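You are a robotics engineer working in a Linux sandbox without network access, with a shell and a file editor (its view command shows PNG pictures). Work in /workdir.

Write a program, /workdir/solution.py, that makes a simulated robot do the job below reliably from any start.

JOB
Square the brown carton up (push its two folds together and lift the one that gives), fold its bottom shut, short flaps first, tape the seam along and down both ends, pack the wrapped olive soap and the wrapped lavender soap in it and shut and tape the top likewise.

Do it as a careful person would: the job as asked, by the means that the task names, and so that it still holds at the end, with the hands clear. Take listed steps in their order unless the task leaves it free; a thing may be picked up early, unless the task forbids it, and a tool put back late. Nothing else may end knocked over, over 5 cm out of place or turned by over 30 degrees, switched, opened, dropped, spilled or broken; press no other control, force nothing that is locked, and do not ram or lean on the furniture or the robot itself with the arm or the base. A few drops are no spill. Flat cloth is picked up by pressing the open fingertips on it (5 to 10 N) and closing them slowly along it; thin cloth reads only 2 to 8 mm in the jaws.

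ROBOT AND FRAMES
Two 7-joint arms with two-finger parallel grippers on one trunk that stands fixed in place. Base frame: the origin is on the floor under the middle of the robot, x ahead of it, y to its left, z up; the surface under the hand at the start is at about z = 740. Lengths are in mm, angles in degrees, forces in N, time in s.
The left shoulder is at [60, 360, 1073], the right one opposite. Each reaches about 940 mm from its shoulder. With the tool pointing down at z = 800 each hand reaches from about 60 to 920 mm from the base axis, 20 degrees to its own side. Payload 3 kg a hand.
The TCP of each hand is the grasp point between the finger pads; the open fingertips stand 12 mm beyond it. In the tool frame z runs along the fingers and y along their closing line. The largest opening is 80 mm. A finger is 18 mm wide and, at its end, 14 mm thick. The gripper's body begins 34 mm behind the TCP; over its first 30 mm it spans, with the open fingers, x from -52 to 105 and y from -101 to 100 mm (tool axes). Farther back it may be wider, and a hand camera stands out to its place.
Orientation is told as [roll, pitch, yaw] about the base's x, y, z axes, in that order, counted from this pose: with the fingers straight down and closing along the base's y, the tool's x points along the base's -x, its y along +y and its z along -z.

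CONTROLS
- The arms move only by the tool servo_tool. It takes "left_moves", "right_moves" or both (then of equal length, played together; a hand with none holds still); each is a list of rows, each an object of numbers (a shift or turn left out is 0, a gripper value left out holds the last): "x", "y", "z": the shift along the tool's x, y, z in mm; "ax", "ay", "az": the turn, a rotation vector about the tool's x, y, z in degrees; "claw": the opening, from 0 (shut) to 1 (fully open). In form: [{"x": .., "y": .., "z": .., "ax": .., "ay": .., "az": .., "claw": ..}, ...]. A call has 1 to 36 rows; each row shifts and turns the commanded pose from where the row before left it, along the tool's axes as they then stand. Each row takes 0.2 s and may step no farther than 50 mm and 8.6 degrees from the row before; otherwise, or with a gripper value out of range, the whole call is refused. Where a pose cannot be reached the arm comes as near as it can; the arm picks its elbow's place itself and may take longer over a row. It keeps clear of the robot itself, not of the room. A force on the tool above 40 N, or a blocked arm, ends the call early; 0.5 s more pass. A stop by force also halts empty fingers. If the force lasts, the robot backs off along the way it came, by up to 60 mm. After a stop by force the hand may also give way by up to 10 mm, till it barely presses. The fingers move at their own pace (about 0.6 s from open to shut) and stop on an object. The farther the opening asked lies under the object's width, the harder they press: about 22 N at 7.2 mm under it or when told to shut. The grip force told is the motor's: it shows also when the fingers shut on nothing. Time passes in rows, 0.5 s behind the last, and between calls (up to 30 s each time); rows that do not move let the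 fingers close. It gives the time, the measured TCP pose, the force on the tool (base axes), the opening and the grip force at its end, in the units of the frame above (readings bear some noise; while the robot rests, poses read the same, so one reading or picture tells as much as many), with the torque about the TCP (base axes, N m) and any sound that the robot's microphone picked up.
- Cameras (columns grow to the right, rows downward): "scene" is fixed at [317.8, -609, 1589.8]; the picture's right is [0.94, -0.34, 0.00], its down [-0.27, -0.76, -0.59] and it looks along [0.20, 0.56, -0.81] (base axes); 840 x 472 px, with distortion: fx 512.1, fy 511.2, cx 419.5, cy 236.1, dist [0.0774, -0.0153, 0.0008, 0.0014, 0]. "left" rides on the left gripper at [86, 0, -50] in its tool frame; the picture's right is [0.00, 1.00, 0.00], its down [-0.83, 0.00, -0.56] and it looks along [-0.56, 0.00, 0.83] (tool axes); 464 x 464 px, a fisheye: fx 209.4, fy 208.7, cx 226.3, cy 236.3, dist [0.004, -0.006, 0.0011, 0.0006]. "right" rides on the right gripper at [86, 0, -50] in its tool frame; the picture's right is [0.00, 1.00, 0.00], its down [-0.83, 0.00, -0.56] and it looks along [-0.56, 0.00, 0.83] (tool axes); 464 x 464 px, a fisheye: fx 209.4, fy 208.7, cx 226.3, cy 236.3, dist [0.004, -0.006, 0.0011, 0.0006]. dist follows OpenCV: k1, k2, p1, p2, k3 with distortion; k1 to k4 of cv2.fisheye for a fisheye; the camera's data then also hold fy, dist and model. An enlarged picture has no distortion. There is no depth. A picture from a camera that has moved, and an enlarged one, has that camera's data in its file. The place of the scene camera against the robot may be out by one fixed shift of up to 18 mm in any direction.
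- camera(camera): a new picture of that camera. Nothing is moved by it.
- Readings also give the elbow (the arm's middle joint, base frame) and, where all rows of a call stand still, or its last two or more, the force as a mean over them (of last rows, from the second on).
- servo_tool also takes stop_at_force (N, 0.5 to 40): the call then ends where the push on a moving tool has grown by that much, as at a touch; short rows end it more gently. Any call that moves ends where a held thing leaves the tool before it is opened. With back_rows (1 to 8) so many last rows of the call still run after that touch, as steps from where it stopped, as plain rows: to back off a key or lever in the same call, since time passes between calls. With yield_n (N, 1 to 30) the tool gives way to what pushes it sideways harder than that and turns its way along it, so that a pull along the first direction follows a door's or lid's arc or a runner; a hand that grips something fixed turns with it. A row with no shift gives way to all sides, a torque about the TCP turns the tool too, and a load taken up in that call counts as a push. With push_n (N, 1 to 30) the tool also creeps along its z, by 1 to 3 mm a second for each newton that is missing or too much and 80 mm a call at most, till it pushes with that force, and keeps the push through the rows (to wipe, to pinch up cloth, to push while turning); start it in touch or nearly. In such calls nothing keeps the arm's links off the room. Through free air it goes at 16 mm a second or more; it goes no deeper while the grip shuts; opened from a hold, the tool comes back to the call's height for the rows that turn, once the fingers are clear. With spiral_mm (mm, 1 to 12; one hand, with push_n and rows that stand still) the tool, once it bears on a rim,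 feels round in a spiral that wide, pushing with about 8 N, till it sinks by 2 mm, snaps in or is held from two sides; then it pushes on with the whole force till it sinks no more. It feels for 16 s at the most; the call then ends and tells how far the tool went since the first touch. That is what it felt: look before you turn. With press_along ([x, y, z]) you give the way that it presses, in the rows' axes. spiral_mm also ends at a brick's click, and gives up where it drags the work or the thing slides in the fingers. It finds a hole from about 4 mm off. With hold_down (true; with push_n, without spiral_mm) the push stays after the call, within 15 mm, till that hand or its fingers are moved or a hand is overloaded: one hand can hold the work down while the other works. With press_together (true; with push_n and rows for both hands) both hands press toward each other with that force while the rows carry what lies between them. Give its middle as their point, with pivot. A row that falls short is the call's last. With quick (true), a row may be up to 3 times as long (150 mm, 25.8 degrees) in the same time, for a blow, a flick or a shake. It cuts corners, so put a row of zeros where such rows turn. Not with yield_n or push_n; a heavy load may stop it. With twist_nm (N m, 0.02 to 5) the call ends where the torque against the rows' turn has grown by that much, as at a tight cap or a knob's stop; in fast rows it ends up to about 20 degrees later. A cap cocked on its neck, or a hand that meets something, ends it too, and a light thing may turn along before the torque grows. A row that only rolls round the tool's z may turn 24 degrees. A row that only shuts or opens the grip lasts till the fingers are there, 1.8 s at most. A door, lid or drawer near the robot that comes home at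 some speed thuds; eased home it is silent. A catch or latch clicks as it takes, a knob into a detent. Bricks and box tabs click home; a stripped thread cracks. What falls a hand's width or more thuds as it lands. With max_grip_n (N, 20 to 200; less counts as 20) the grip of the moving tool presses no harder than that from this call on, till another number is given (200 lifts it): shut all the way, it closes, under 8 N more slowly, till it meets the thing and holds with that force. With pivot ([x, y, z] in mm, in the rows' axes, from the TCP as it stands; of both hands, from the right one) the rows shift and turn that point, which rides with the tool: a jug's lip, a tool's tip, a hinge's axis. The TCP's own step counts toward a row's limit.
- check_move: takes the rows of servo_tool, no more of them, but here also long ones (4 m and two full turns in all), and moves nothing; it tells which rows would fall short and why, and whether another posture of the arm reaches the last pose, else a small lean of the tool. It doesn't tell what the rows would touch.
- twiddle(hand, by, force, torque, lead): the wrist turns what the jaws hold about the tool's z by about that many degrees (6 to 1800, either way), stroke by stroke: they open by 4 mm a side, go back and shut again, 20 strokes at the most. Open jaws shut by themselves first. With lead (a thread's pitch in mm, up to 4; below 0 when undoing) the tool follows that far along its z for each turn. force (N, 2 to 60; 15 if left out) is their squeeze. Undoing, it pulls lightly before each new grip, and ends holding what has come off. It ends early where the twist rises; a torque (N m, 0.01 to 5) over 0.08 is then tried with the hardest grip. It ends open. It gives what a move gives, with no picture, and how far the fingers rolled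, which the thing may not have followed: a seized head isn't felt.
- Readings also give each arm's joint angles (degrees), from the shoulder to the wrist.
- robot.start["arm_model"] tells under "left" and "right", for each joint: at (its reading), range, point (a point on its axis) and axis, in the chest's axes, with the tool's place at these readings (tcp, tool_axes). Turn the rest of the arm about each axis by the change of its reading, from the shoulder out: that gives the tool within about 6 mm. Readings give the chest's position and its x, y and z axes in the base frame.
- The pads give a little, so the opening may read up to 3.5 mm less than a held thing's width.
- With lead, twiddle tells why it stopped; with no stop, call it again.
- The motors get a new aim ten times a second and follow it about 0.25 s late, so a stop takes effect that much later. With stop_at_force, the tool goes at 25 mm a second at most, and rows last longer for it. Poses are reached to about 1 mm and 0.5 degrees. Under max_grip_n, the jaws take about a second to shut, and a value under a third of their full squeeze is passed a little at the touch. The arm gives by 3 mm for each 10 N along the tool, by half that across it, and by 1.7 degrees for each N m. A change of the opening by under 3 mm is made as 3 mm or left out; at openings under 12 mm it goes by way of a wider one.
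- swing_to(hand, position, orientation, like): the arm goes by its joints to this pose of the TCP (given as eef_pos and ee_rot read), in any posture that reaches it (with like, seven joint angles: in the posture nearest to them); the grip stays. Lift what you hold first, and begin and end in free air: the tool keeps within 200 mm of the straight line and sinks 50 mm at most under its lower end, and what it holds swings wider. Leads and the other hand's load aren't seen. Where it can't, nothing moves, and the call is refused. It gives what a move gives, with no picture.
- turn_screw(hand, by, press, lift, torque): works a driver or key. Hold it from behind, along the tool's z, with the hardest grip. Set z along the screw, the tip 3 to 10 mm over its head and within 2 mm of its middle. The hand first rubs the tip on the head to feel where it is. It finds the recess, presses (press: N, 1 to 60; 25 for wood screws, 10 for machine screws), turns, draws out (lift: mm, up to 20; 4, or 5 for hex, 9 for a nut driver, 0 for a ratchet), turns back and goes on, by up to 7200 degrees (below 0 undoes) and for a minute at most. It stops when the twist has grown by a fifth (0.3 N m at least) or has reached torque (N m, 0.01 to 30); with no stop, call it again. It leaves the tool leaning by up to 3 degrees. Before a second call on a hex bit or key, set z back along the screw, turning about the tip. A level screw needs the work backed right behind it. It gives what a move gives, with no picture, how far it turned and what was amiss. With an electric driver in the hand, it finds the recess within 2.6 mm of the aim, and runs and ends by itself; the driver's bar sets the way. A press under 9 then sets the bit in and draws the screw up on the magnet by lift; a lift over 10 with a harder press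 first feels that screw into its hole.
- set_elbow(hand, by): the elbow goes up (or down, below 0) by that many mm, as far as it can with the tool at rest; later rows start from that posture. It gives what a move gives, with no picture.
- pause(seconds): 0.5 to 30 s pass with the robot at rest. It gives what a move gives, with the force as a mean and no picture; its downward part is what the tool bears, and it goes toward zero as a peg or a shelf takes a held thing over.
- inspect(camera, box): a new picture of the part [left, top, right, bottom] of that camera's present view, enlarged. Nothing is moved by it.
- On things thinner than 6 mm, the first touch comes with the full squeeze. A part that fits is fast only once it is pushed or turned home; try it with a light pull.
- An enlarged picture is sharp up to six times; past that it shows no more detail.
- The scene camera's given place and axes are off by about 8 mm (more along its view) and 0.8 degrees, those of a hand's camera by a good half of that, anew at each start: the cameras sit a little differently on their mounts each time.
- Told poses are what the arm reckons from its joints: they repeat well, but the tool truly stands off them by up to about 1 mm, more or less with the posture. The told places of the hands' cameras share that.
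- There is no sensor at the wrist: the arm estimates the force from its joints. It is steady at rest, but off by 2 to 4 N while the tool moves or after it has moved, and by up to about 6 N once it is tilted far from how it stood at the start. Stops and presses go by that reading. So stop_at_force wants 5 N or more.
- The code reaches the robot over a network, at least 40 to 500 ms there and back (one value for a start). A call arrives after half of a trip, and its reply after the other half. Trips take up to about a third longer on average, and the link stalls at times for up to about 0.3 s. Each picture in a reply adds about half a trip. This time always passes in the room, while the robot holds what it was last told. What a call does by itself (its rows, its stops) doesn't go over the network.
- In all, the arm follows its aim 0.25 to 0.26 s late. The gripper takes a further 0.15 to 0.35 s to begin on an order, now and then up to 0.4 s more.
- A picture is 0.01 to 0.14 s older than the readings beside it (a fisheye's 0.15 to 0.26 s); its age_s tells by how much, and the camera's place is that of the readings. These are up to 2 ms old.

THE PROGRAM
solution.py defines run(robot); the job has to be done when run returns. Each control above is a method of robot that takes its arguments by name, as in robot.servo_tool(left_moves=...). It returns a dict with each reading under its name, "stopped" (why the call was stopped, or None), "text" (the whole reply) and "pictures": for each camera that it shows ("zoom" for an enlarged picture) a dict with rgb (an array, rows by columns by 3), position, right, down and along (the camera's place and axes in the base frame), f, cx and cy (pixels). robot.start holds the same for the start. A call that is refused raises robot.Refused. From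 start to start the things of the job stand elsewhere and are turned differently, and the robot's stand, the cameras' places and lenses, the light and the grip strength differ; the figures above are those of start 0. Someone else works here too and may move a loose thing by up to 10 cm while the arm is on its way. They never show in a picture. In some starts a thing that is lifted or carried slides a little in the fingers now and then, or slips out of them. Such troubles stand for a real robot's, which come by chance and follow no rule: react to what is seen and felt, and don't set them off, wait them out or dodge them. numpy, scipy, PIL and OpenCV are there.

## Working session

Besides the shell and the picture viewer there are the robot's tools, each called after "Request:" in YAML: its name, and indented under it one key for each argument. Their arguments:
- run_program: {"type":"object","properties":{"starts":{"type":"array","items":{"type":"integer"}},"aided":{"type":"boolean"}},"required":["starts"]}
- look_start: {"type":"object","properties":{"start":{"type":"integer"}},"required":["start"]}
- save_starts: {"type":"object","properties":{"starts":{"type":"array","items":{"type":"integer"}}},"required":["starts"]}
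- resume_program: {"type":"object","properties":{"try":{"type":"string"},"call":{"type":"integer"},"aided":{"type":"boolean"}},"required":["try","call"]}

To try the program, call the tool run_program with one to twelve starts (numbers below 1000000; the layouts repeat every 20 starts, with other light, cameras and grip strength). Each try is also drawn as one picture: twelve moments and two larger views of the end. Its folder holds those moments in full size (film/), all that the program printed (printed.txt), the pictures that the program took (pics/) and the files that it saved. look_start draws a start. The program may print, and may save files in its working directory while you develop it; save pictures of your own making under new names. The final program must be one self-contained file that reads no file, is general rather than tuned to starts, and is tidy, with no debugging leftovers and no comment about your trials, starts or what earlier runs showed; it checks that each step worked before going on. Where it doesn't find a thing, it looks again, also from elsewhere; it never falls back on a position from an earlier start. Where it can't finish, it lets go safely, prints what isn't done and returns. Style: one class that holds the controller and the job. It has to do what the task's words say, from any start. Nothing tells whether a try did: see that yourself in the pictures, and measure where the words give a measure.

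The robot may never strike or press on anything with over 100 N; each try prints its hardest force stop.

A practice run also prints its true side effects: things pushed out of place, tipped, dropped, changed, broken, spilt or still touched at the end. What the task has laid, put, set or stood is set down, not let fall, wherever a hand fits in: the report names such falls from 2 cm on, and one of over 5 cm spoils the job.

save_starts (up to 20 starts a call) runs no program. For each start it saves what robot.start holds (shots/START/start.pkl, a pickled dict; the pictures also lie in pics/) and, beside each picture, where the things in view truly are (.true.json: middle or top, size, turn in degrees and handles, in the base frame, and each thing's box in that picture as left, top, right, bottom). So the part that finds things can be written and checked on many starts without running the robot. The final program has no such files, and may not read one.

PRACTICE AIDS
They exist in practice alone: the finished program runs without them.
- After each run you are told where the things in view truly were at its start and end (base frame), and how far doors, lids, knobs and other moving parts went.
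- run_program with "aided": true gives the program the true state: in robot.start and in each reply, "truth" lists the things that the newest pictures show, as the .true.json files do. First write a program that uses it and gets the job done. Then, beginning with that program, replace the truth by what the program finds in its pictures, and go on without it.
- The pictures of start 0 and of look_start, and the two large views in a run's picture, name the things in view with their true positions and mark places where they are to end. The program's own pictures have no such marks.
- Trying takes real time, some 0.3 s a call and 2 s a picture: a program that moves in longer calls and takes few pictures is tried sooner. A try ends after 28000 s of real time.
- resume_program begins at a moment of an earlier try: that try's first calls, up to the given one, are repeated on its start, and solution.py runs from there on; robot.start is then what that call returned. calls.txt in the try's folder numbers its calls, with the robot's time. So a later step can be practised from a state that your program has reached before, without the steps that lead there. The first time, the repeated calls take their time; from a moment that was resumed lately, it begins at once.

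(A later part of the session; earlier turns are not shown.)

```bash
cd /workdir && cat src/c_survey.py src/d_square.py
```

```text
    # ---- finding the things and making room ----

    def overview(self, count=1):
        """Views of the whole table from up to three places for each hand."""
        views = []
        for x, y, z, turn, lean in ((500, 240, 1160, 0, 0), (480, 230, 1090, 45, -12), (620, 300, 1120, 90, 28))[:count]:
            poses = [(vec(x, side * y - 40, z), rot(Z, side * (90 - turn)) @ leaning(hand, lean))
                     for hand, side in HANDS.items()]
            self.move(*([pose] for pose in poses), opening=80)
            views += self.look(*HANDS)
        return views

    def survey(self):
        views = [self.view(hand, self.robot.start['pictures'][hand]) for hand in HANDS]
        self.both([[self.shifted(hand, -30, 30 * side, 70) for hand, side in HANDS.items()]])
        views = self.calibrate(views + self.overview(3))[2:]
        for _ in range(3):
            self.carton, self.gun = self.find_flat(views), self.find_gun(views)
            self.soaps = {name: self.find_soap(views, name) for name in ('olive', 'lavender')}
            if all(thing is not None for thing in (self.carton, self.gun, *self.soaps.values())):
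                break
            views = self.overview(3)
        else:
            raise RuntimeError('the carton, the tape gun and both soaps are not all to be seen')
        self.gun_home = self.gun
        self.map_table(views)
        self.spot = self.choose_spot()
        self.sweep = [self.carton]
        for _ in range(3):
            self.sweep += list(self.route_flat(self.sweep[-1]))
        dbg_survey(self)  #D

    def map_table(self, views):
        """For each cell of the map: how far it lies within the table's edge, and how far from what must stay."""
        hits, seen = self.plan(views, ['table'], TABLE)
        bare = cv2.morphologyEx((hits > 0.4 * seen).astype(np.uint8), cv2.MORPH_OPEN, np.ones((4, 4)))
        free = blobs(bare)[0]
        front = np.percentile([free[free[:, 1] == y, 0].min() for y in np.unique(free[:, 1]) if abs(y) < 350], 25)
        side = np.median([free[free[:, 0] == x, 1].max() for x in np.unique(free[:, 0]) if front < x < front + 300])
        top = ((MAP_X[:, None] >= front) & (MAP_Y[None, :] <= side)).astype(np.uint8)
        loose = flat_shape(self.carton) + [np.vstack(soap_shape(soap)) for soap in self.soaps.values()]
        covered = top & (1 - bare) & (1 - cv2.dilate(footprint(loose), np.ones((11, 11))))
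        fixed = cv2.morphologyEx(covered, cv2.MORPH_OPEN, np.ones((6, 6))) | footprint(gun_shape(self.gun))
        self.ground, self.obstacles = depth(top), depth(1 - fixed)
        print('table front', front, 'left', side)  #D

    def choose_spot(self):
        """Where to work: on the table, with room for the gun behind, and where the right arm can tape."""
        def merit(place):
            lack = min(room(self.ground, place, (-113, 113), (-113, 250)) - 20,
                       room(self.obstacles, place, (-130, 195), (-80, 80)) - 15,
                       room(self.obstacles, place, (-130, 130), (-330, 130)) - 15, 0)
            return 10 * lack - 0.3 * abs(place[0] - 560) - 0.3 * abs(place[1] - 70) - max(0, 650 - sum(place[:2]))

        return max((vec(x, y, 0) for x in range(450, 661, 10) for y in range(0, 201, 10)), key=merit)

    def choose_parking(self, name, packing):
        """A place for this soap: out of the way of the work, and where the tilted left hand can take it to pack it.

        The first must hold till the soap is packed, the second only when it is.
        """
        soap = self.soaps[name][:3]
        others = [part for key, place in self.soaps.items() if key != name for part in soap_shape(place)]
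        zones = (((-140, 140), (-280, 140)), ((-55, 55), (0, 290)), ((-260, 260), (-60, 60)))
        parts = [placed(self.spot, block(xs, ys, [0])) for xs, ys in zones]
        parts += [np.vstack(flat_shape(place)) for place in self.sweep]
        idle, beside = depth(1 - footprint(parts)), depth(1 - footprint(others))
        around = depth(1 - footprint([placed(self.carton if packing else self.spot, block((-115, 115), (-127, 127), [0]))]))

        def merit(place):
            wrist = placed(place, (150, 0, 0))[:2]
            reach, wrist_reach = np.linalg.norm(vec(place[:2], wrist) - SHOULDERS['left'], axis=1)
            lack = min(room(self.ground, place, (-60, 60), (-26, 26)) - 12, room(beside, place, (-60, 60), (-55, 55)) - 10,
                       room(self.obstacles, place, (-130, 70), (-105, 105)) - 25, 740 - reach, reach - 345, 0)
            in_the_way = min(room(idle, place, (-60, 60), (-26, 26)) - 10, 0)
            awkward = min(room(around, place, (-130, 180), (-90, 90)) - 10, 770 - wrist_reach, wrist_reach - reach - 40,
                          room(self.obstacles, place, (0, 180), (-105, 105)) - 25, wrist[1] - self.spot[1] - 210, 0)
            lack += awkward if packing else in_the_way + max(awkward, -10) / 2
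            return 20 * lack - 0.3 * np.linalg.norm(place[:2] - soap[:2]) + 160 * np.array_equal(place[:2], soap[:2])

        choices = [vec(x, y, yaw) for x in range(380, 800, 15) for y in range(200, 520, 10) for yaw in (-90, -40, 0)]
        self.last_merit = max(map(merit, choices))  #D
        choices += [soap + (0, 0, turn) for turn in (-180, 0, 180) if -160 < soap[2] + turn < 45]
        return max(choices, key=merit)

    def hover(self, hand, place, ahead=0):
        self.swing(hand, (placed(place, (ahead, 0, 220)), rot(Z, place[2]) @ rot(Y, 15) @ TOOL_DOWN))

    def search(self, hand, find, last, ahead=0):
        """Hold the hand over a thing and find it there; if it is gone, look over the table and try again."""
        for _ in range(6):
            if last is not None:
                self.hover(hand, last, ahead)
                found = find(self.look(hand))
                if found is not None and np.linalg.norm(found[:2] - last[:2]) < 20:
                    return found
                last = found
            if last is None:
                self.rise()
                last = find(self.overview(2))
        raise RuntimeError('a thing cannot be found any more')

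    def rise(self):
        self.move(*([self.shifted(hand, 0, 0, max(1, 1060 - self.pose(hand)[0][2]))] for hand in HANDS), step=25)

    def see_soap(self, name):
        last = self.soaps[name]
        self.soaps[name] = self.search('left', lambda views: self.find_soap(views, name, np.clip(last[2], -70, -45)), last)
        print(name, self.soaps[name], dbg_true(f'wrapped {name} soap'))  #D

    def soap_grip(self, name, place, tilt, foot=TABLE):
        """The left hand across the soap's width. A tilt raises the camera's side, and the grip lies toward that side."""
        return placed(place, (-0.8 * tilt, 0, self.soaps[name][3] - 7), foot), rot(Z, place[2]) @ rot(Y, tilt) @ TOOL_DOWN

    def pick_soap(self, name, tilt):
        """Take a soap up from where it was last seen; tells whether the hand holds it."""
        soap = self.soaps[name]
        grip = self.soap_grip(name, soap, tilt)
        self.swing('left', raised(grip, 200), elbow_out=0.7 * tilt)
        self.go('left', raised(grip, 30), opening=70)
        if not self.feel('left', grip, force=10, step=5):
            self.jaws(0, 'left')
            if abs(self.width('left') - (SOAP[1] + SOAP[2] - soap[3])) < 6:
                if self.move(left=[raised(grip, 50)], step=15) and self.width('left') > 30:
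                    return True
        self.let_go('left', 70, 100)
        return False

    def let_go(self, hand, opening, rise):
        self.jaws(opening, hand)
        self.go(hand, self.shifted(hand, 0, 0, rise), step=20)

    def set_soap(self, name, place, tilt):
        """Set the soap that the left hand holds down on the table."""
        grip = self.soap_grip(name, place, tilt)
        if self.glide('left', raised(grip, 50), step=25) and self.move(left=[raised(grip, 12)], step=15):
            self.feel('left', raised(grip, -1), force=8, step=4)
        if self.width('left') > 30:
            self.soaps[name][:3] = place[:3]
        self.let_go('left', 70, 110)

    def park_soap(self, name, packing=False):
        """Move a soap aside unless it lies well; the hand ends over it."""
        for _ in range(6):
            self.see_soap(name)
            soap, goal = self.soaps[name], self.choose_parking(name, packing)
            print('park', name, soap, goal)  #D
            if np.array_equal(goal[:2], soap[:2]):
                soap[:3] = goal
                return
            if self.pick_soap(name, 0):
                self.set_soap(name, goal, 0)
        raise RuntimeError(f'the {name} soap cannot be set aside')

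    def park_soaps(self):
        """Set the soaps aside, the one with more room for the fingers first."""
        def finger_room(name):
            other = next(place for key, place in self.soaps.items() if key != name)
            fingers = placed(self.soaps[name], ((0, -45, 0), (0, 45, 0)))
            body = placed(other, block(np.linspace(-60, 60, 9), (-26, 26), [0]))
            return np.linalg.norm(fingers[:, None] - body, axis=2).min()

        for name in sorted(self.soaps, key=finger_room, reverse=True):
            self.park_soap(name)

    # ---- squaring the carton up ----

    def see_flat(self):
        for attempt in range(3):
            if attempt == 0:
                self.both([[(vec(self.carton[0], self.carton[1] + side * 170, 1000), leaning(hand, 10))
                            for hand, side in HANDS.items()]], opening=0)
            found = self.find_flat(self.overview(attempt + 1) if attempt else self.look(*HANDS))
            if found is not None:
                self.carton = found
                dbg_flat(self)  #D
                return
        raise RuntimeError('the flat carton cannot be found')

    def route_flat(self, start):
        """Places for the flat carton to slide through: to where it has room to turn, round, and on to the spot."""
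        goal = self.spot[:2] - (0, END_WALL / 2)
        turn = wrap(-90 - start[2])
        part = turn / max(1, math.ceil(abs(turn) / 70))

        def route(via, spacing):
            way = [start, vec(*via, start[2]), vec(*via, start[2] + part)]
            way += [vec(*goal, start[2] + part)] * int(part == turn)
            return np.vstack([start] + [np.linspace(a, b, 2 + int(max(abs(b - a) / spacing)))[1:]
                                        for a, b in zip(way, way[1:])])

        def merit(via):
            lack = [min(room(self.obstacles, place, (-186, 186), (-127, 127)) - 20,
                        room(self.ground, place, (-60, 60), (-60, 60)), 0) for place in route(via, (40, 40, 12))[1:]]
            return 5 * sum(lack) - np.linalg.norm(via - goal)

        vias = [goal + (x, y) for x in range(-120, 61, 20) for y in range(-100, 41, 20)]
        return route(max(vias, key=merit), (9, 9, 2.5))

    def slide_flat(self):
        """Press on the flat carton with a fingertip of each hand and slide it to the work spot."""
        for _ in range(7):
            self.see_flat()
            off = placed(self.carton, (-END_WALL / 2, 0, 0))[:2] - self.spot[:2]
            if np.linalg.norm(off) < 15 and abs(wrap(self.carton[2] + 90)) < 4:
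                self.sweep = []
                return
            way = self.route_flat(self.carton)
            print('route', way[0], way[-1])  #D
            middle = (way[0][2] + way[-1][2]) / 2
            toward = rot(Z, -middle) @ Y
            far = min(160 / max(abs(toward[0]), 0.01), 105 / max(abs(toward[1]), 0.01))

            holds = {'left': toward * far, 'right': toward * (far - 210)}
            if np.linalg.norm(placed(way[0], holds['left'])[:2] - SHOULDERS['left']) > 850:
                holds, way = {'right': toward * (far - 40)}, way[:15]

            def pressing(places, height):
                return {hand: [stretched(hand, placed(place, hold + Z * height), rot(Z, place[2] - middle) @ leaning(hand, 0))
                               for place in places] for hand, hold in holds.items()}

            for height, step in ((150, 35), (30, 35), (13, 4)):
                self.need(self.move(**pressing(way[:1], height), step=step, opening=0), 'the flat carton is out of reach')
            self.move(**pressing([way[0]] * 8, 13), loaded=True, push_n=10)
            dbg(self, 'pressed'); dbg_q(self, 'q')  #D
            self.move(**pressing(way[1:], 13), loaded=True, push_n=10)
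            dbg(self, 'slid'); dbg_q(self, 'q')  #D
            self.move(**{hand: [self.shifted(hand, 0, 0, 80)] for hand in holds}, step=20)
            self.carton = way[-1]
        raise RuntimeError('the flat carton does not slide to the work spot')

    def watch(self, middle, height):
        """Views of the carton from above its left and its right side."""
        for hand, side in HANDS.items():
            self.swing(hand, (vec(middle[0], middle[1] + side * 160, height + 220), leaning(hand, 15)))
        return self.look(*HANDS)

    def see_tube(self, guess):
        """The place of the lying carton and the angle of its end walls."""
        views = self.watch(guess, TABLE + 150)
        fits = [self.fit(views, ['card'], tube_shape, (*guess[:3], angle), (15, 15, 4, 10)) for angle in (85, 45, 8)]
        found, grade = max(fits, key=lambda f: f[1])
        print('tube', found, round(grade, 2), dbg_true('brown carton'), TRUTH.get('brown carton right wall', {}).get('now'))  #D
        self.need(grade > 0.7, 'the carton cannot be found while it is squared up')
        return found

    def square_up(self):
        """Push the two folds together, lift the one that gives, and fold on past square so that it stays."""
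        place = vec(*placed(self.carton, (-75, 0, 0))[:2], self.carton[2])
        turn = rot(Z, place[2] + 90)

        def stop(push, lean):
            return tip(placed(place, (push - 130, 0, 0.8 * (lean - 5))), turn @ leaning('left', lean), (9, 0, 12))

        def fold(angle, push, press, lean):
            corner = (110 + END_WALL * cos(angle) - push, 0, 7 + END_WALL * sin(angle) - press)
            return tip(placed(place, corner), turn @ leaning('right', -lean), (-9, 0, 1.3))

        apart = stop(-12, 5), fold(2.3, -12, 0, 15)
        self.both([[raised(pose, height) for pose in apart] for height in (120, 15)], opening=80)
        self.both([[raised(pose, 3) for pose in apart]], step=5)
        self.both([apart], step=0.6, loaded=True)
        push = 9
        for _ in range(2):
            self.both([(stop(push, 5), fold(2.3, push, 0, 15))], step=3, loaded=True)
            dbg(self, f'squeezed {push:.1f}')  #D
            push = min(push + (29 - (self.force('left')[1] - self.force('right')[1]) / 2) / 2.2, 20)
        # angle of the end walls, lean of the left hand, squeeze let out, press from above, lean of the right hand
        stages = ((6, 5, 0, 0, 15), (12, 5, 2, 0, 15), (20, 5, 5, 1, 15), (30, 8, 7, 1, 15), (45, 14, 8, 1, 20),
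                  (60, 20, 9, 2, 25), (75, 20, 9, 2, 30), (88, 20, 10, 6, 35))
        for angle, left_lean, ease, press, lean in stages:
            self.both([(stop(push - ease, left_lean), fold(angle, push - ease, press, lean))], step=5, loaded=True)
            if angle in (12, 45, 75, 88): dbg(self, f'angle {angle}', 'left')  #D
        self.go('left', self.shifted('left', 0, 40, 20), self.shifted('left', 0, 170, 200), step=20)
        self.go('right', fold(104, -36, 6, 42), *[fold(angle, -36, 6, 42) for angle in (114, 122)], step=6, loaded=True)
        dbg(self, 'over', 'right')  #D
        self.feel('right', *[fold(angle, -36, 6, 42) for angle in (128, 135, 142)], force=15, step=5, loaded=True)
        dbg(self, 'limit', 'right')  #D
        self.go('right', *[fold(angle, -30, -2, 35) for angle in range(125, 70, -10)], step=8)
        self.go('right', self.shifted('right', 0, -40, 100))
        self.carton = self.see_tube(place + (0, -30, 0))
        self.need(self.carton[3] > 70, 'the carton does not stay square')
```

```bash
cd /workdir && cat src/e_shut.py src/f_tape.py src/g_pack.py src/z_tail.py; cat tmp/x.py; cat dev/b.py; cat dev/dbg.py
```

```text
    # ---- turning the carton ----

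    def see_standing(self, long_angle, short_angle):
        """Find the standing carton anew; gives the angle of its upper long flaps."""
        for _ in range(3):
            views = self.watch(self.carton, self.rim)
            found, grade = self.fit(views, ['card', 'roll'],
                                    lambda p: standing_shape(p, self.rim, min(p[3], 90), short_angle, p[4]),
                                    (*self.carton[:3], long_angle, 0), (12, 12, 5, -10, 6))
            dbg_standing(self, found, grade)  #D
            if grade > 0.8:
                self.carton, self.skew = found[:3], found[4]
                return found[3]
            self.rise()
            for patch in self.patches(self.overview(2), ['card', 'roll'], self.rim, bridge=4)[:1]:
                x, y, yaw = long_axis(patch)[0]
                self.carton = vec(x, y, self.carton[2] + wrap(yaw - self.carton[2], 180))
        raise RuntimeError('the carton does not stand as it should')

    def pinch(self, middle, half, yaw, roll, tilt=0):
        """The carton between the left fingertips, which are its pivot, and the open right ones, which roll it."""
        turn = rot(Z, yaw)
        return (tip(middle + turn @ Y * half, turn @ leaning('left', 55), (-9, 0, 12)),
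                tip(middle - turn @ Y * half, turn @ rot(X, -tilt) @ level(roll), (9 * min(tilt, 1), 0, 12)))

    def stand_on_top(self):
        """A quarter turn that brings the bottom flaps up."""
        yaw = wrap(self.carton[2] + 90)
        middle = vec(*placed(self.carton, (END_WALL / 2 * cos(self.carton[3]), 0, 0))[:2], TABLE + 88)
        self.go('right', (middle + (0, -260, 220), level(-90)), opening=80)
        self.jaws(0, 'left')
        self.both([self.pinch(middle + Z * 150, HALF_LENGTH + 80, yaw, -25), self.pinch(middle, HALF_LENGTH + 20, yaw, -25)])
        self.both([self.pinch(middle, HALF_LENGTH - 4, yaw, -25)], step=4, loaded=True)
        dbg(self, 'pinched')  #D
        self.both([self.pinch(middle + Z * 80, HALF_LENGTH - 4, yaw, roll) for roll in (-25, 20, 65)], step=10, loaded=True)
        middle[2] = TABLE + FLAP + HEIGHT / 2
        self.both([self.pinch(middle, HALF_LENGTH - 4, yaw, 65)], step=5, loaded=True)
        dbg(self, 'down')  #D
        self.both([self.pinch(middle, HALF_LENGTH + 20, yaw, 65)], step=5, loaded=True)
        self.both([self.pinch(middle + Z * 60, HALF_LENGTH + 90, yaw, 30), self.pinch(middle + Z * 200, HALF_LENGTH + 130, yaw, -90)])
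        self.carton = vec(*placed((*middle[:2], yaw), (-10, 0, 0))[:2], yaw - 90)
        self.see_standing(0, 0)

    def steer(self):
        """Take the carton by a long flap and slide it round till it stands on the work spot, its seam along x."""
        start = vec(*self.carton[:2], wrap(self.carton[2] + 45, 180) - 45)

        def by_flap(place, height=0):
            return placed(place, (0, HALF_WIDTH - 2, FLAP - 15 + height), self.rim), down(place[2])

        self.go('right', self.shifted('right', 0, -150, 0))
        self.go('left', by_flap(start, 80), opening=45)
        self.go('left', by_flap(start), step=15)
        self.jaws(0, 'left')
        dbg(self, f"flap held {self.width('left')}")  #D
        self.go('left', *[by_flap(place) for place in np.linspace(start, self.spot, 16)[1:]], step=15, loaded=True)
        self.let_go('left', 40, 80)
        self.carton = self.spot
        self.see_standing(0, 0)

    # ---- folding the flaps ----

    def at(self, along, across, height):
        """A point over the standing carton: along its seam, to the left of it, above its rim."""
        return placed(self.carton, (along, across, height), self.rim)

    def mirrored(self, across, height, lean, along=0):
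        return [tip(self.at(side * along, side * across, height), rot(Z, self.carton[2]) @ leaning(hand, lean))
                for hand, side in HANDS.items()]

    def spread_long_flaps(self):
        """Bend the long flaps outward, so that a hand fits between them, and draw the walls square by them."""
        shear = 75 * sin(self.skew)

        def pushing(angle, along):
            return self.mirrored(66 + 46 * sin(angle), 46 * cos(angle) + 4 * sin(angle), 20, along)

        square = -2 * np.sign(shear)
        self.both([self.mirrored(50, 120, 20, shear)], opening=0)
        self.both([self.mirrored(50, 46, 20, shear)], step=15)
        self.both([pushing(angle, np.interp(angle, (15, 60), (shear, square))) for angle in np.linspace(0, 85, 15)],
                  step=8, loaded=True)
        dbg(self, 'spread')  #D
        self.both([pushing(angle, square) for angle in (70, 50, 25)] + [self.mirrored(90, 130, 20)], step=12, loaded=True)
        self.see_standing(-42, 0)

    def fold_short_flaps(self):
        """Stroke both short flaps in at once, so far past flat that they spring back to flat.

        Each hand works with its inner finger and holds against the other: the carton slides easily.
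        """
        def fingers(out, height):
            return [tip(self.at(side * out, 0, height), rot(Z, self.carton[2]) @ rot(Y, side * 10) @ leaning(hand, 0),
                        (0, -54, 12)) for hand, side in HANDS.items()]

        def stroking(angle):
            radius = 62 - angle * 0.26
            return fingers(111.5 - radius * sin(angle) + 2 * cos(angle), radius * cos(angle) + 2 * sin(angle) - 4)

        self.both([fingers(135, 130), fingers(130, 60)], opening=80)
        dbg_q(self, 'q')  #D
        self.both([stroking(angle) for angle in range(0, 91, 10)] + [fingers(72, -36)], step=7, loaded=True)
        dbg(self, 'stroked', 'left')  #D
        self.both([fingers(90, -36)], step=4, loaded=True)
        dbg(self, 'creased', 'left')  #D
        self.both([fingers(72, -36), fingers(72, 25), fingers(90, 130)], step=12, loaded=True)
        self.see_standing(-42, 90)

    def fold_long_flaps(self):
        """Push both long flaps up from outside and down flat."""
        def pushing(angle):
            radius = 48 - angle / 20
            return self.mirrored(76 - radius * sin(angle) + 8 * cos(angle), radius * cos(angle) + 6 * sin(angle), 25)

        self.both([self.mirrored(165, 130, 25), self.mirrored(160, 48, 25)], opening=0)
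        self.both([pushing(angle) for angle in np.linspace(0, 90, 16)] + [self.mirrored(32, 0, 25)], step=7, loaded=True)
        dbg(self, 'long', 'scene')  #D
        self.both([pushing(angle) for angle in (80, 65, 50, 30)] + [self.mirrored(100, 130, 25)], step=12, loaded=True)
        self.see_standing(48, 90)

    # ---- taping ----

    def gun_grip(self, place, height=0):
        return placed(place, GUN_GRIP) + Z * height, down(place[2])

    def pick_gun(self):
        for _ in range(4):
            self.gun = self.search('right', self.find_gun, self.gun, ahead=70)
            print('gun', self.gun, dbg_true('red tape gun'))  #D
            self.go('right', self.gun_grip(self.gun, 70), opening=60)
            if not self.feel('right', self.gun_grip(self.gun), force=12, step=5):
                self.jaws(0, 'right')
                print('grip', self.state['right_grip_force']); self.call('camera', camera='right')  #D
                if 17 < self.width('right') < 27 and self.move(right=[self.gun_grip(self.gun, 250)], step=20):
                    self.gun_slip = 0.0
                    return
            self.let_go('right', 60, 150)
        raise RuntimeError('the tape gun cannot be picked up')

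    def return_gun(self):
        self.go('right', self.gun_grip(self.gun_home, 280))
        self.go('right', self.gun_grip(self.gun_home, 25), step=25)
        self.feel('right', self.gun_grip(self.gun_home, -1), force=10, step=5)
        self.let_go('right', 60, 230)
        self.gun = self.gun_home

    def roller(self, along, height, lean):
        """The gun's roller over the seam, the handle leaning toward the robot by this much."""
        offset = TOOL_DOWN @ (vec(*GUN_ROLLER) - GUN_GRIP + X * self.gun_slip)
        return tip(self.at(along, 0, height), rot(Z, self.carton[2]) @ level(-lean), offset)

    def holding(self, along, across, height):
        """The left fingertips astride the seam."""
        return tip(self.at(along, across, height), rot(Z, self.carton[2]) @ rot(Y, -5) @ TOOL_DOWN)

    def roll_tape(self):
        """Roll tape up the far end, along the seam and down the near end, and cut it there."""
        grip, start = self.width('right'), self.roller(160, 70, 0)
        self.go('right', (start[0] - Y * 170, start[1]), start)
        dbg_q(self, 'q'); dbg_gun(self, 'start')  #D
        self.go('right', self.roller(145, -68, 0), step=20)
        self.heard.clear()
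        self.go('right', self.roller(130, -66, 0), step=4, loaded=True)
        for press in range(12, 28, 5):
            self.go('right', self.roller(125 - press, -66, 0), self.roller(125 - press, -52, 0), step=4, loaded=True)
            dbg_gun(self, f'far wall {press}')  #D
            if 'rip' in self.heard:
                break
        self.need('rip' in self.heard, 'the tape does not take hold')
        rim = ((122 - press, -50), (122 - press, -6), (111, 22), (104, 22))
        self.go('right', *[self.roller(along, height, 0) for along, height in rim], step=5, loaded=True)
        self.need(self.feel('right', self.roller(104, 0, 0), force=7, step=1.5, loaded=True),
                  'the roller does not meet the carton')
        self.gun_slip += self.pose('right')[0][2] - self.roller(104, 13.5, 0)[0][2]
        dbg_gun(self, f'touch {self.gun_slip:.1f}')  #D
        self.go('right', self.roller(104, 11, 0), self.roller(20, 11, 0), step=8, loaded=True)
        dbg_gun(self, 'mid')  #D
        self.need(self.width('right') < grip + 2, 'the roller is caught')
        self.go('left', self.holding(-85, 0, 30), self.holding(-85, 190, 70), step=20)
        self.go('left', self.holding(70, 190, 70))
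        self.go('right', self.roller(-30, 11, 10), self.roller(-100, 11, 10), step=10, loaded=True)
        dbg_gun(self, 'end')  #D
        self.go('right', *[self.roller(-100, 11.5, lean) for lean in range(15, 61, 5)], step=20, loaded=True)
        self.go('left', self.holding(70, 0, 40))
        self.go('left', self.holding(70, 0, 0), step=6)
        dbg_gun(self, 'leant')  #D
        dbg_q(self, 'q')  #D
        corner = ((-116, 11.5), (-124, 9), (-129, 2), (-127, -4), (press / 2 - 119, -3), (press / 2 - 119, -60),
                  (-119, -56))
        self.go('right', *[self.roller(along, height, 60) for along, height in corner], step=5, loaded=True)
        dbg_gun(self, 'near wall')  #D
        self.heard.clear()
        self.go('right', self.roller(-119, -56, 50), self.roller(-119, -56, 41), step=8, loaded=True)
        dbg_gun(self, 'cut')  #D
        self.go('right', self.roller(-150, -56, 45), step=8, loaded=True)
        self.need('snap' in self.heard, 'the tape is not cut')

    def tape(self):
        """Hold the long flaps down with the left hand, tape them with the right, and put the gun back."""
        self.go('right', self.shifted('right', 0, -200, 0))
        self.swing('left', self.holding(-85, 0, 140), elbow_out=20)
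        self.go('left', self.holding(-85, 0, 70), opening=58)
        self.go('left', self.holding(-85, 0, 0), step=8)
        dbg(self, 'held', 'right')  #D
        self.pick_gun()
        try:
            self.roll_tape()
        finally:
            rise = max(self.rim + 200 - self.pose('right')[0][2], 60)
            self.move(right=[self.shifted('right', 0, -0.6 * rise, rise), self.shifted('right', 30, -250, rise)])
            self.move(left=[self.shifted('left', 0, 0, 100)], step=25)
            self.return_gun()
        self.need(self.see_standing(90, 90) > 75, 'the tape does not hold the flaps')

    # ---- packing ----

    def turn_over(self):
        """A half turn that stands the carton on its taped bottom."""
        yaw, middle = self.carton[2], self.at(0, 0, -HEIGHT / 2 - 4)
        self.go('right', (middle + (0, -240, 200), level(-180)), opening=80)
        self.jaws(0, 'left')
        self.both([self.pinch(middle + Z * 130, HALF_WIDTH + 90, yaw, -180), self.pinch(middle, HALF_WIDTH + 20, yaw, -180)])
        self.both([self.pinch(middle, HALF_WIDTH - 5, yaw, -180)], step=4, loaded=True)
        dbg(self, 'pinched')  #D
        middle[2] = TABLE + 190
        self.both([self.pinch(middle, HALF_WIDTH - 5, yaw, roll) for roll in (-180, -120, -60, 0)], step=10, loaded=True)
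        dbg(self, 'turned', 'left')  #D
        middle[2] = TABLE + HEIGHT / 2 + 6
        self.both([self.pinch(middle + Z * 40, HALF_WIDTH - 5, yaw, 0, 18), self.pinch(middle, HALF_WIDTH - 5, yaw, 0, 18)],
                  step=6, loaded=True)
        dbg(self, 'down', 'left')  #D
        self.both([self.pinch(middle, HALF_WIDTH + 20, yaw, 0, 18)], step=5, loaded=True)
        self.both([self.pinch(middle + Z * 90, HALF_WIDTH + 80, yaw, 0), self.pinch(middle + Z * 250, HALF_WIDTH + 130, yaw, -90)])
        self.rim = TABLE + HEIGHT + 2
        self.see_standing(0, 0)

    def pack_soap(self, name, floor):
        """Lay a soap across the middle of the carton, clear of the short flaps' swing."""
        def over(foot):
            return self.soap_grip(name, self.carton - (0, 0, 90), 30, foot)

        for _ in range(4):
            self.go('right', self.shifted('right', 0, -200, 0))
            self.park_soap(name, packing=True)
            if not self.pick_soap(name, 30):
                continue
            lifted = self.shifted('left', 0, 15, self.rim + 110 - TABLE - 50)
            if (self.move(left=[lifted]) and self.swing('left', over(self.rim + 110), elbow_out=35)
                    and self.move(left=[over(self.rim)], step=20)):
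                self.feel('left', over(floor - 3), force=8, step=4)
            dbg(self, f'set {self.pose("left")[0][2] - over(0)[0][2]:.1f} {self.width("left")}', 'right')  #D
            dbg_q(self, 'q')  #D
            blocked = self.width('left') > 30 and self.pose('left')[0][2] > over(floor + 18)[0][2]
            if not blocked:
                self.jaws(64, 'left')
            self.go('left', (vec(*self.pose('left')[0][:2], lifted[0][2]), self.pose('left')[1]), step=15)
            if blocked:
                self.go('left', lifted)
                self.set_soap(name, self.soaps[name], 30)
                self.rise()
            self.hover('left', self.carton - (0, 0, 90))
            inside = self.find_soap(self.look('left'), name, foot=floor)
            print('inside', inside, TRUTH.get(f'wrapped {name} soap'))  #D
            self.see_standing(-42, 0)
            if inside is not None and np.linalg.norm(inside[:2] - self.carton[:2]) < 80:
                self.soaps[name] = inside
                return
        raise RuntimeError(f'the {name} soap does not go into the carton')

    def pack(self):
        self.spread_long_flaps()
        floor = TABLE + 3
        for name in sorted(self.soaps, key=lambda name: (self.soaps[name][3], self.soaps[name][0])):
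            self.pack_soap(name, floor)
            floor += self.soaps[name][3]

    # ---- the job ----

    def persist(self, step, recover, tries=3):
        """Do a step; where it fails, take the hands up, take stock with recover and try again."""
        for left in reversed(range(tries)):
            try:
                return step()
            except RuntimeError as trouble:
                if not left:
                    raise
                print(f'Trying again, as {trouble}.')
                self.rise()
                recover()

    def work(self):
        steps = [self.survey, self.park_soaps, self.slide_flat, self.square_up, self.stand_on_top,
                 self.steer, self.spread_long_flaps, self.fold_short_flaps,
                 self.fold_long_flaps, self.tape, self.turn_over, self.pack,
                 self.fold_short_flaps, self.fold_long_flaps, self.tape]
        steps = dbg_steps(self, steps)  #D
        for step in steps:
            step()
            dbg_save(self, step)  #D


def run(robot):
    Packer(robot).work()


_work = Packer.work
def _w(c):
    try: _work(c)
    except RuntimeError as e:
        import traceback; _b.print('FAILED', e); print('FAILED', e, [f.name for f in traceback.extract_tb(e.__traceback__)][2:]); dbg_q(c, 'q'); return
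Packer.work = _w

_tape = Packer.tape
def _t(c):
    _tape(c)
    c.both([[(c.at(side * 190, side * 130, 110), rot(Z, -25) @ leaning(hand, 10)) for hand, side in HANDS.items()]], opening=80)
    dbg_q(c, 'tapelook'); vs = c.look(*HANDS)
    for v, e in zip(vs, (1, -1)):
        u, w = pixels(v, c.at(e * 105, 0, -20)).round().astype(int).tolist()
        c.call('inspect', camera=v['hand'], box=[max(u - 80, 0), max(w - 80, 0), u + 80, w + 80])
    c.rise(); c.watch(c.carton, c.rim)
_t.__name__ = 'tape'
Packer.tape = _t
exec_look = None
_call = Packer.call
def _c(c, control, **a):
    if getattr(c, 'stepping', 0) and control == 'servo_tool' and set(a) == {'right_moves'}:
        for row in a['right_moves']:
            n = len(c.heard); r = _call(c, control, right_moves=[row])
            p, R = c.pose('right'); at = rot(Z, -c.carton[2]) @ (p + R @ TOOL_DOWN @ (vec(*GUN_ROLLER) - GUN_GRIP) - c.at(0, 0, 0))
            if c.heard[n:]: print('      sound', at[[0, 2]].round(), round(c.state['clock'], 1), c.heard[n:])
            if r['stopped']: break
        return r
    return _call(c, control, **a)
Packer.call = _c
_roll = Packer.roll_tape
def _r(c):
    c.stepping = c.rim < 900
    try: _roll(c)
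    finally: c.stepping = 0
Packer.roll_tape = _r
"""build: b.py [final] [until=STEP] [from=RUNPREFIX:STEP]"""
import sys, glob, re, base64, zlib
o = dict(a.split('=') if '=' in a else (a, 1) for a in sys.argv[1:])
src = ''.join(open(f).read() for f in sorted(glob.glob('/workdir/src/*.py')))
if 'final' in o:
    src = ''.join(l for l in src.splitlines(True) if not l.rstrip().endswith('#D'))
else:
    res = None
    if 'from' in o:
        r, st = o['from'].split(':'); f = glob.glob(f'/workdir/runs/{r}*/state_{st}_*.pkl')[0]
        n = int(re.search(r'_(\d+)\.pkl', f).group(1)); res = (int(st), n, base64.b64encode(zlib.compress(open(f, 'rb').read())).decode())
        print('resume', f.split('/')[-2], 'call', n)
    src += open('/workdir/dev/dbg.py').read() + f"\nRESUME = {res!r}\nUNTIL = {o.get('until')!r}\n"
    if 'extra' in o: src += open(o['extra']).read()
open('/workdir/solution.py', 'w').write(src); compile(src, 'solution.py', 'exec')


import json as _json
np.set_printoptions(precision=1, suppress=True, linewidth=200)
TRUTH = {}
import builtins as _b
def print(*a, **k):
    if 'Fake' in globals(): return _b.print(*a, **k)
    with open('log.txt', 'a') as f: _b.print(*a, file=f)
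CALLS = [0]


def dbg_reply(c, control, reply):
    CALLS[0] += 1
    if control in ('servo_tool', 'swing_to'):
        with open('q.txt', 'a') as f: _b.print(CALLS[0], control[:5], round(c.state['clock'], 1), *[f"{h[0]} {c.pose(h)[0].round().astype(int).tolist()} {np.round(c.state[h + '_joint angles']).astype(int).tolist()} {round(c.width(h))}" for h in HANDS], file=f)
    for ln in reply.get('text', '').split('\n'):
        if ln and not ln.startswith(('clock', 'left_', 'right_', 'chest', 'left joints', 'right joints', 'stopped', 'taken', 'stops so far')) and 'times; it has' not in ln and 'hardest press' not in ln and not ln.startswith('heard: rip'):
            print('   >>', CALLS[0], ln[:160])
    if reply.get('stopped'): print('   STOP', CALLS[0], reply['stopped'][:300 if 'limit' in reply['stopped'] else 75], 'FL', c.force('left').round(), 'FR', c.force('right').round())
    t = reply.get('truth')
    if t and control == 'camera':
        for x in (t['things'] if isinstance(t, dict) else t): TRUTH[x['name']] = x


def dbg_true(name):
    x = TRUTH.get(name)
    return None if x is None else vec(*x['centre'][:2], x['yaw'])


def dbg(c, tag, cam=None):
    s = f"[{CALLS[0]}|{c.state['clock']:.0f}s] {tag}"
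    if cam and 'truth' in c.robot.start:
        TRUTH.clear(); c.call('camera', camera=cam); T = TRUTH
        g = lambda n: T.get('brown carton ' + n, {}).get('now', float('nan'))
        k = T.get('brown carton', {})
        s += f" C {k.get('centre')} y{k.get('yaw')} t{k.get('tilt')} W{g('right wall'):.0f}"
        for e in ('bottom', 'top'):
            s += f" {e[0]}:" + ','.join(f"{g(w + ' ' + e + ' flap'):.0f}" for w in ('left', 'right', 'front', 'back'))
    print(s, 'FL', c.force('left').round(), 'FR', c.force('right').round())


def dbg_q(c, tag):
    print(tag, *[f"{h[0]} {c.pose(h)[0].round()} q{np.round(c.state[h + '_joint angles']).astype(int)}" for h in HANDS])


def dbg_save(c, stage):
    d = {}
    for k, v in c.__dict__.items():
        if k in ('robot', 'state', 'heard'): continue
        d[k] = v
    import pickle
    STEP[0] += 1
    pickle.dump(d, open(f'state_{STEP[0]}_{CALLS[0]}.pkl', 'wb'))
    print(f'== {STEP[0]} {stage.__name__} call {CALLS[0]}')


def dbg_flat(c):
    t = dbg_true('brown carton')
    if t is not None:
        t[:2] = placed(t, (75, 0, 0))[:2]; print('flat', c.carton, 'err', wrap(c.carton - t))
    else: print('flat', c.carton)


def dbg_survey(c):
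    dbg_flat(c)
    for n, p in list(c.soaps.items()) + [('gun', c.gun)]:
        t = dbg_true('red tape gun' if n == 'gun' else f'wrapped {n} soap')
        print(n, p, 'err', None if t is None else wrap(p[:3] - t, 180))
    print('spot', c.spot, 'leaflet', dbg_true('leaflet'))
    im = np.dstack([(c.ground > 0) * 160, (c.ground > 0) * 160, (c.obstacles < 0) * 255]).astype(np.uint8)
    for part in flat_shape(c.carton) + [np.vstack(soap_shape(s)) for s in c.soaps.values()] + [placed(c.spot, block((-113, 113), (-78, 78), [0]))]:
        cv2.polylines(im, [cv2.convexHull(cells(part))], True, (255, 255, 255))
    cv2.imwrite('map.png', im[::-1, ::-1])


STEP = [0]


def dbg_steps(c, steps):
    a = 0
    if RESUME:
        import pickle, base64, zlib
        a, CALLS[0], blob = RESUME
        c.__dict__.update(pickle.loads(zlib.decompress(base64.b64decode(blob))))
    STEP[0] = a
    return steps[a:int(UNTIL) if UNTIL else None]


def dbg_box():
    """true (x, y, yaw) of the standing carton's middle"""
    T = TRUTH; k = T.get('brown carton')
    if not k: return None
    P = [T['brown carton ' + w + ' wall']['centre'] for w in ('left', 'right') if 'brown carton ' + w + ' wall' in T]
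    if len(P) < 2:
        if 'brown carton back wall' not in T: return None
        P = [k['centre'], T['brown carton back wall']['centre']]
    return vec(*np.mean(P, 0)[:2], k['yaw'])


def dbg_standing(c, found, grade):
    t = dbg_box(); g = lambda n: TRUTH.get('brown carton ' + n, {}).get('now', float('nan'))
    s = '' if t is None else f"err {wrap(found[:3] - t, 180)} W{g('right wall'):.0f}" + ''.join(f" {e[0]}:" + ','.join(f"{g(w + ' ' + e + ' flap'):.0f}" for w in ('left', 'right', 'front', 'back')) for e in ('bottom', 'top'))
    print(f'[{CALLS[0]}] standing', found, round(grade, 2), s)


def dbg_gun(c, tag):
    s = ''
    if 'truth' in c.robot.start:
        TRUTH.pop('red tape gun', None); c.call('camera', camera='right'); g = TRUTH.get('red tape gun'); p, R = c.pose('right')
        if g:
            a, b = vec(*g['centre']), vec(*g['handles'][0]); d = R.T @ (a - b); turn = math.degrees(math.atan2(d[1], -d[0])) - 10.1
            roll = a + R @ rot(Z, -turn) @ vec(-141.3, -50.3, 3); K = rot(Z, c.carton[2]); O = c.at(0, 0, 0)
            s = f"true {K.T @ (roll - O)} in-hand {R.T @ (roll - p) - TOOL_DOWN @ (vec(*GUN_ROLLER) - GUN_GRIP)} turn {turn:.1f} pitch {math.degrees(math.atan2(d[2], -d[0])):.1f}"
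    print(f'[{CALLS[0]}] {tag}', s, 'FR', c.force('right').round(), 'FL', c.force('left').round(), 'w', c.width('right'), ''.join(s[0] for s in c.heard))
```

```bash
cd /workdir && ls runs | tail -30 && grep -n -i -E "left the|leaves|slip|slid " runs/04[5-8]*/log.txt | grep -v " slid FL" | cut -c1-220 | head -30
```

```text
036_start14
037_start0
038_start0
039_start0
040_start0
041_start0
042_start0
043_start0
044_start1
044_start3
044_start8
045_start1
046_start1
046_start10
046_start12
046_start19
046_start3
046_start8
047_start0
047_start10
047_start13
047_start2
047_start4
047_start5
048_start0
048_start13
048_start19
048_start4
048_start6
048_start7
runs/046_start12/log.txt:17:   STOP 38 stopped in row 20 (left hand): the held thing left the tool; the commanded  FL [-0.  1. -1.] FR [-2.  1. -3.]
runs/047_start0/log.txt:63:   STOP 147 stopped in row 7 (right hand): the held thing left the tool; the commanded  FL [-1.  0.  7.] FR [ 0.  1. -2.]
runs/047_start13/log.txt:60:   STOP 147 stopped in row 6 (right hand): the held thing left the tool; the commanded  FL [-2. -1.  9.] FR [ 0.  0. -1.]
runs/048_start13/log.txt:60:   STOP 156 stopped in row 22 (right hand): the held thing left the tool; the commanded FL [-0.  1.  8.] FR [ 2.  1. -1.]
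runs/048_start4/log.txt:17:   STOP 38 stopped in row 12 (left hand): the held thing left the tool; the commanded  FL [-1. -4. -2.] FR [0. 0. 0.]
runs/048_start6/log.txt:12:   STOP 22 stopped in row 10 (left hand): the held thing left the tool; the commanded  FL [ 1. -2.  1.] FR [ 1. -2. -0.]
runs/048_start6/log.txt:67:   STOP 171 stopped in row 6 (right hand): the held thing left the tool; the commanded  FL [-1. -1.  1.] FR [ 1.  2. -2.]
runs/048_start7/log.txt:12:   STOP 21 stopped in row 4 (left hand): the held thing left the tool; the commanded p FL [ 1. -0. -1.] FR [0. 1. 2.]
```

```bash
cd /workdir && cat dev/p.sh dev/z.py dev/off.py dev/kin2.py dev/ed.py; ls runs/048_start6 runs/048_start6/film
```

```text
#!/bin/sh
# compact view of a run's log: p.sh RUNPREFIX_startN [tail-n]
d=$(ls -d /workdir/runs/${1:-*} | tail -1)
f=$d/log.txt; [ -f $f ] || f=$d/printed.txt
grep -v '^\.\.\.\.' $f | tail -${2:-300} | sed -E 's/\.0([],])/\1/g; s/ +/ /g; s/\. / /g; s/\.\]/]/g; s/the force on the tool changed.*/touch/' | cut -c1-200
"""z.py RUN... : rectified tape zooms (far, near) for each taping of these runs -> tmp/a.jpg"""
exec(open('/workdir/dev/off.py').read())
rows = []
for name in sys.argv[1:]:
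    d = f'/workdir/runs/{name}'
    zs = sorted(glob.glob(d + '/pics/*zoom.png'))
    for k in range(0, len(zs), 2):
        st = [s for s in (10, 15) if glob.glob(f'{d}/state_{s}_*.pkl')][min(k // 2, 1):][:1] or [14]
        c, fs = load_run(name, st[0]); ims = []
        for f, e in zip(zs[k:k + 2], (1, -1)):
            p = pic(f); hand = 'left' if e > 0 else 'right'
            told = np.column_stack([p['right'], p['down'], p['along']])
            par = [g for g in sorted(glob.glob(d + f'/pics/*{hand}.png')) if g < f][-1]; v = V(c, par)
            A = v['axes'] @ v['told'][1].T @ told
            S = 1.6
            ys = np.arange(-60, 60, 1 / S); ss = np.arange(-100, 70, 1 / S)[::-1]
            Yg, Sg = np.meshgrid(ys, ss)
            P = np.stack([e * (113 - np.maximum(Sg, 0)), Yg, np.minimum(Sg, 0) + 1.5], -1)
            l = (placed(c.carton, P, c.rim) - v['position']) @ A
            uv = (l[..., :2] / l[..., 2:] * p['f'] + (p['cx'], p['cy'])).astype(np.float32)
            im = cv2.remap(cv2.imread(f), uv[..., 0], uv[..., 1], cv2.INTER_LINEAR)
            im = np.clip(im * (130 / max(np.median(im[..., 2]), 20)), 0, 255).astype(np.uint8)
            for s in range(-80, 70, 20):
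                r = int((70 - s) * S); cv2.line(im, (0, r), (12, r), (255, 255, 0)); cv2.putText(im, str(s), (14, r + 4), 0, 0.35, (255, 255, 0))
            cv2.putText(im, f"{name[4:]} {'BT'[k // 2 > 0]} {'far' if e > 0 else 'near'}", (50, 12), 0, 0.4, (0, 255, 255))
            ims.append(im)
        rows.append(np.hstack(ims))
while len(rows) % 4: rows.append(np.zeros_like(rows[0]))
cv2.imwrite('tmp/a.jpg', np.vstack([np.hstack(rows[j:j + 4]) for j in range(0, len(rows), 4)]))
import sys, pickle, json, time, glob
exec(''.join(open(f).read() for f in sorted(glob.glob('/workdir/src/*.py'))) + open('/workdir/dev/dbg.py').read())
class Fake: pass
def pic(f):
    p = json.load(open(f[:-4] + '.json')); p['rgb'] = cv2.imread(f)[:, :, ::-1].copy(); return p
def load_run(prefix, stage=None):
    d = sorted(glob.glob(f'/workdir/runs/{prefix}*'))[0]
    r = Fake(); r.start = pickle.load(open('/workdir/shots/0/start.pkl', 'rb')); c = Packer(r)
    if stage: c.__dict__.update(pickle.load(open(glob.glob(f'{d}/state_{stage}_*.pkl')[0], 'rb')))
    fs = [f for f in sorted(glob.glob(d + '/pics/*.png')) if ('left' in f or 'right' in f) and not f.split('/')[-1].startswith('000')]
    return c, {f.split('/')[-1][:-4]: f for f in fs}
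def V(c, f): return c.view('left' if 'left' in f.split('/')[-1] else 'right', pic(f))
def overlay(c, f, parts, size=460, col=(255, 255, 0)):
    v = V(c, f); P = np.vstack(parts); m = (P.min(0) + P.max(0)) / 2; r = np.linalg.norm(P - m, axis=1).max() * 1.15
    R = axes(m - v['position'], v['axes'][:, 0]); fo = size / 2 * np.linalg.norm(m - v['position']) / r
    g = (np.arange(size) - size / 2) / fo; rays = np.stack(np.broadcast_arrays(g[None, :], g[:, None], 1.0), -1) @ R.T
    v['bgr'] = cv2.imread(f); im, shown = sample(v, v['position'] + rays, 'bgr'); im = im.copy(); im[~shown] //= 2
    for p in parts:
        l = (p - v['position']) @ R; uv = l[:, :2] / l[:, 2:] * fo + size / 2
        cv2.polylines(im, [cv2.convexHull(np.rint(uv * 16).astype(np.int32))], True, col, 1, cv2.LINE_AA, 4)
    return im
import pickle, numpy as np
_s = pickle.load(open('/workdir/shots/0/start.pkl', 'rb'))
def rotm(ax, ang):
    K = np.array([[0, -ax[2], ax[1]], [ax[2], 0, -ax[0]], [-ax[1], ax[0], 0]])
    return np.eye(3) + np.sin(ang)[:, None, None] * K + (1 - np.cos(ang))[:, None, None] * (K @ K)
class Arm:
    """batched FK / IK"""
    def __init__(s, hand, start=_s):
        m = start['arm_model'][hand]; s.at = np.array(m['at']); s.rng = np.array(m['range'])
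        c = np.array(start['chest position'])
        s.pt = np.array(m['point']) + c; s.ax = np.array(m['axis']); s.tcp = np.array(m['tcp']) + c; s.R = np.array(m['tool_axes']).T
        s.ax /= np.linalg.norm(s.ax, axis=1, keepdims=True)
    def fk(s, q):
        n = len(q); R = np.tile(np.eye(3), (n, 1, 1)); t = np.zeros((n, 3)); P = []; Ax = []
        for i in range(7):
            J = rotm(s.ax[i], np.radians(q[:, i] - s.at[i]))
            P.append(R @ s.pt[i] + t); Ax.append(R @ s.ax[i])
            t = t + np.einsum('nij,nj->ni', R, s.pt[i] - J @ s.pt[i]); R = R @ J
        return R @ s.tcp + t, R @ s.R, np.stack(P, 1), np.stack(Ax, 1)
    def err(s, q, p, R):
        x, Q, P, Ax = s.fk(q); D = R @ Q.transpose(0, 2, 1)
        v = np.stack([D[:, 2, 1] - D[:, 1, 2], D[:, 0, 2] - D[:, 2, 0], D[:, 1, 0] - D[:, 0, 1]], 1) / 2
        sn = np.linalg.norm(v, axis=1, keepdims=True) + 1e-12; an = np.arctan2(sn, (np.trace(D, axis1=1, axis2=2)[:, None] - 1) / 2)
        return np.concatenate([(p - x) / 300, v / sn * an], 1), np.concatenate([np.cross(Ax, x[:, None] - P) / 300, Ax], 2).transpose(0, 2, 1), P
    def ik(s, p, R, q0, it=30, pull=0.15):
        q = np.array(q0, float)
        for k in range(it):
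            e, J, P = s.err(q, p, R)
            Ji = J.transpose(0, 2, 1) @ np.linalg.inv(J @ J.transpose(0, 2, 1) + 1e-4 * np.eye(6))
            g = (np.exp(-(q - s.rng[:, 0]) / 12) - np.exp(-(s.rng[:, 1] - q) / 12)) * pull * (k < it - 4)
            dq = np.einsum('nij,nj->ni', Ji, e - np.einsum('nij,nj->ni', J, g)) + g
            dq *= np.minimum(1, 0.25 / (np.abs(dq).max(1, keepdims=True) + 1e-9))
            q = np.clip(q + np.degrees(dq), s.rng[:, 0], s.rng[:, 1])
        e, J, P = s.err(q, p, R)
        return q, np.linalg.norm(e, axis=1) * 300, P
    def margin(s, q): return np.minimum(q - s.rng[:, 0], s.rng[:, 1] - q)
def sub(f, a, b):
    f = '/workdir/src/' + f if '/' not in f else f
    s = open(f).read(); assert s.count(a) == 1, (f, s.count(a), a[:60]); open(f, 'w').write(s.replace(a, b))
def cut(f, a, b, new):
    """replace from the start of a up to (not including) b"""
    f = '/workdir/src/' + f if '/' not in f else f
    s = open(f).read(); i = s.index(a); j = s.index(b, i + 1) if b else len(s); open(f, 'w').write(s[:i] + new + s[j:])
runs/048_start6:
calls.txt
film
film.png
log.txt
map.png
pics
printed.txt
q.txt
solution.py
state_1_13.pkl
state_2_46.pkl
state_3_60.pkl
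state_4_89.pkl
state_5_102.pkl
state_6_114.pkl
state_7_123.pkl
state_8_134.pkl
state_9_143.pkl

runs/048_start6/film:
00_0s.png
01_22s.png
02_42s.png
03_62s.png
04_82s.png
05_100s.png
06_123s.png
07_149s.png
08_178s.png
09_211s.png
10_237s.png
11_278s.png
```

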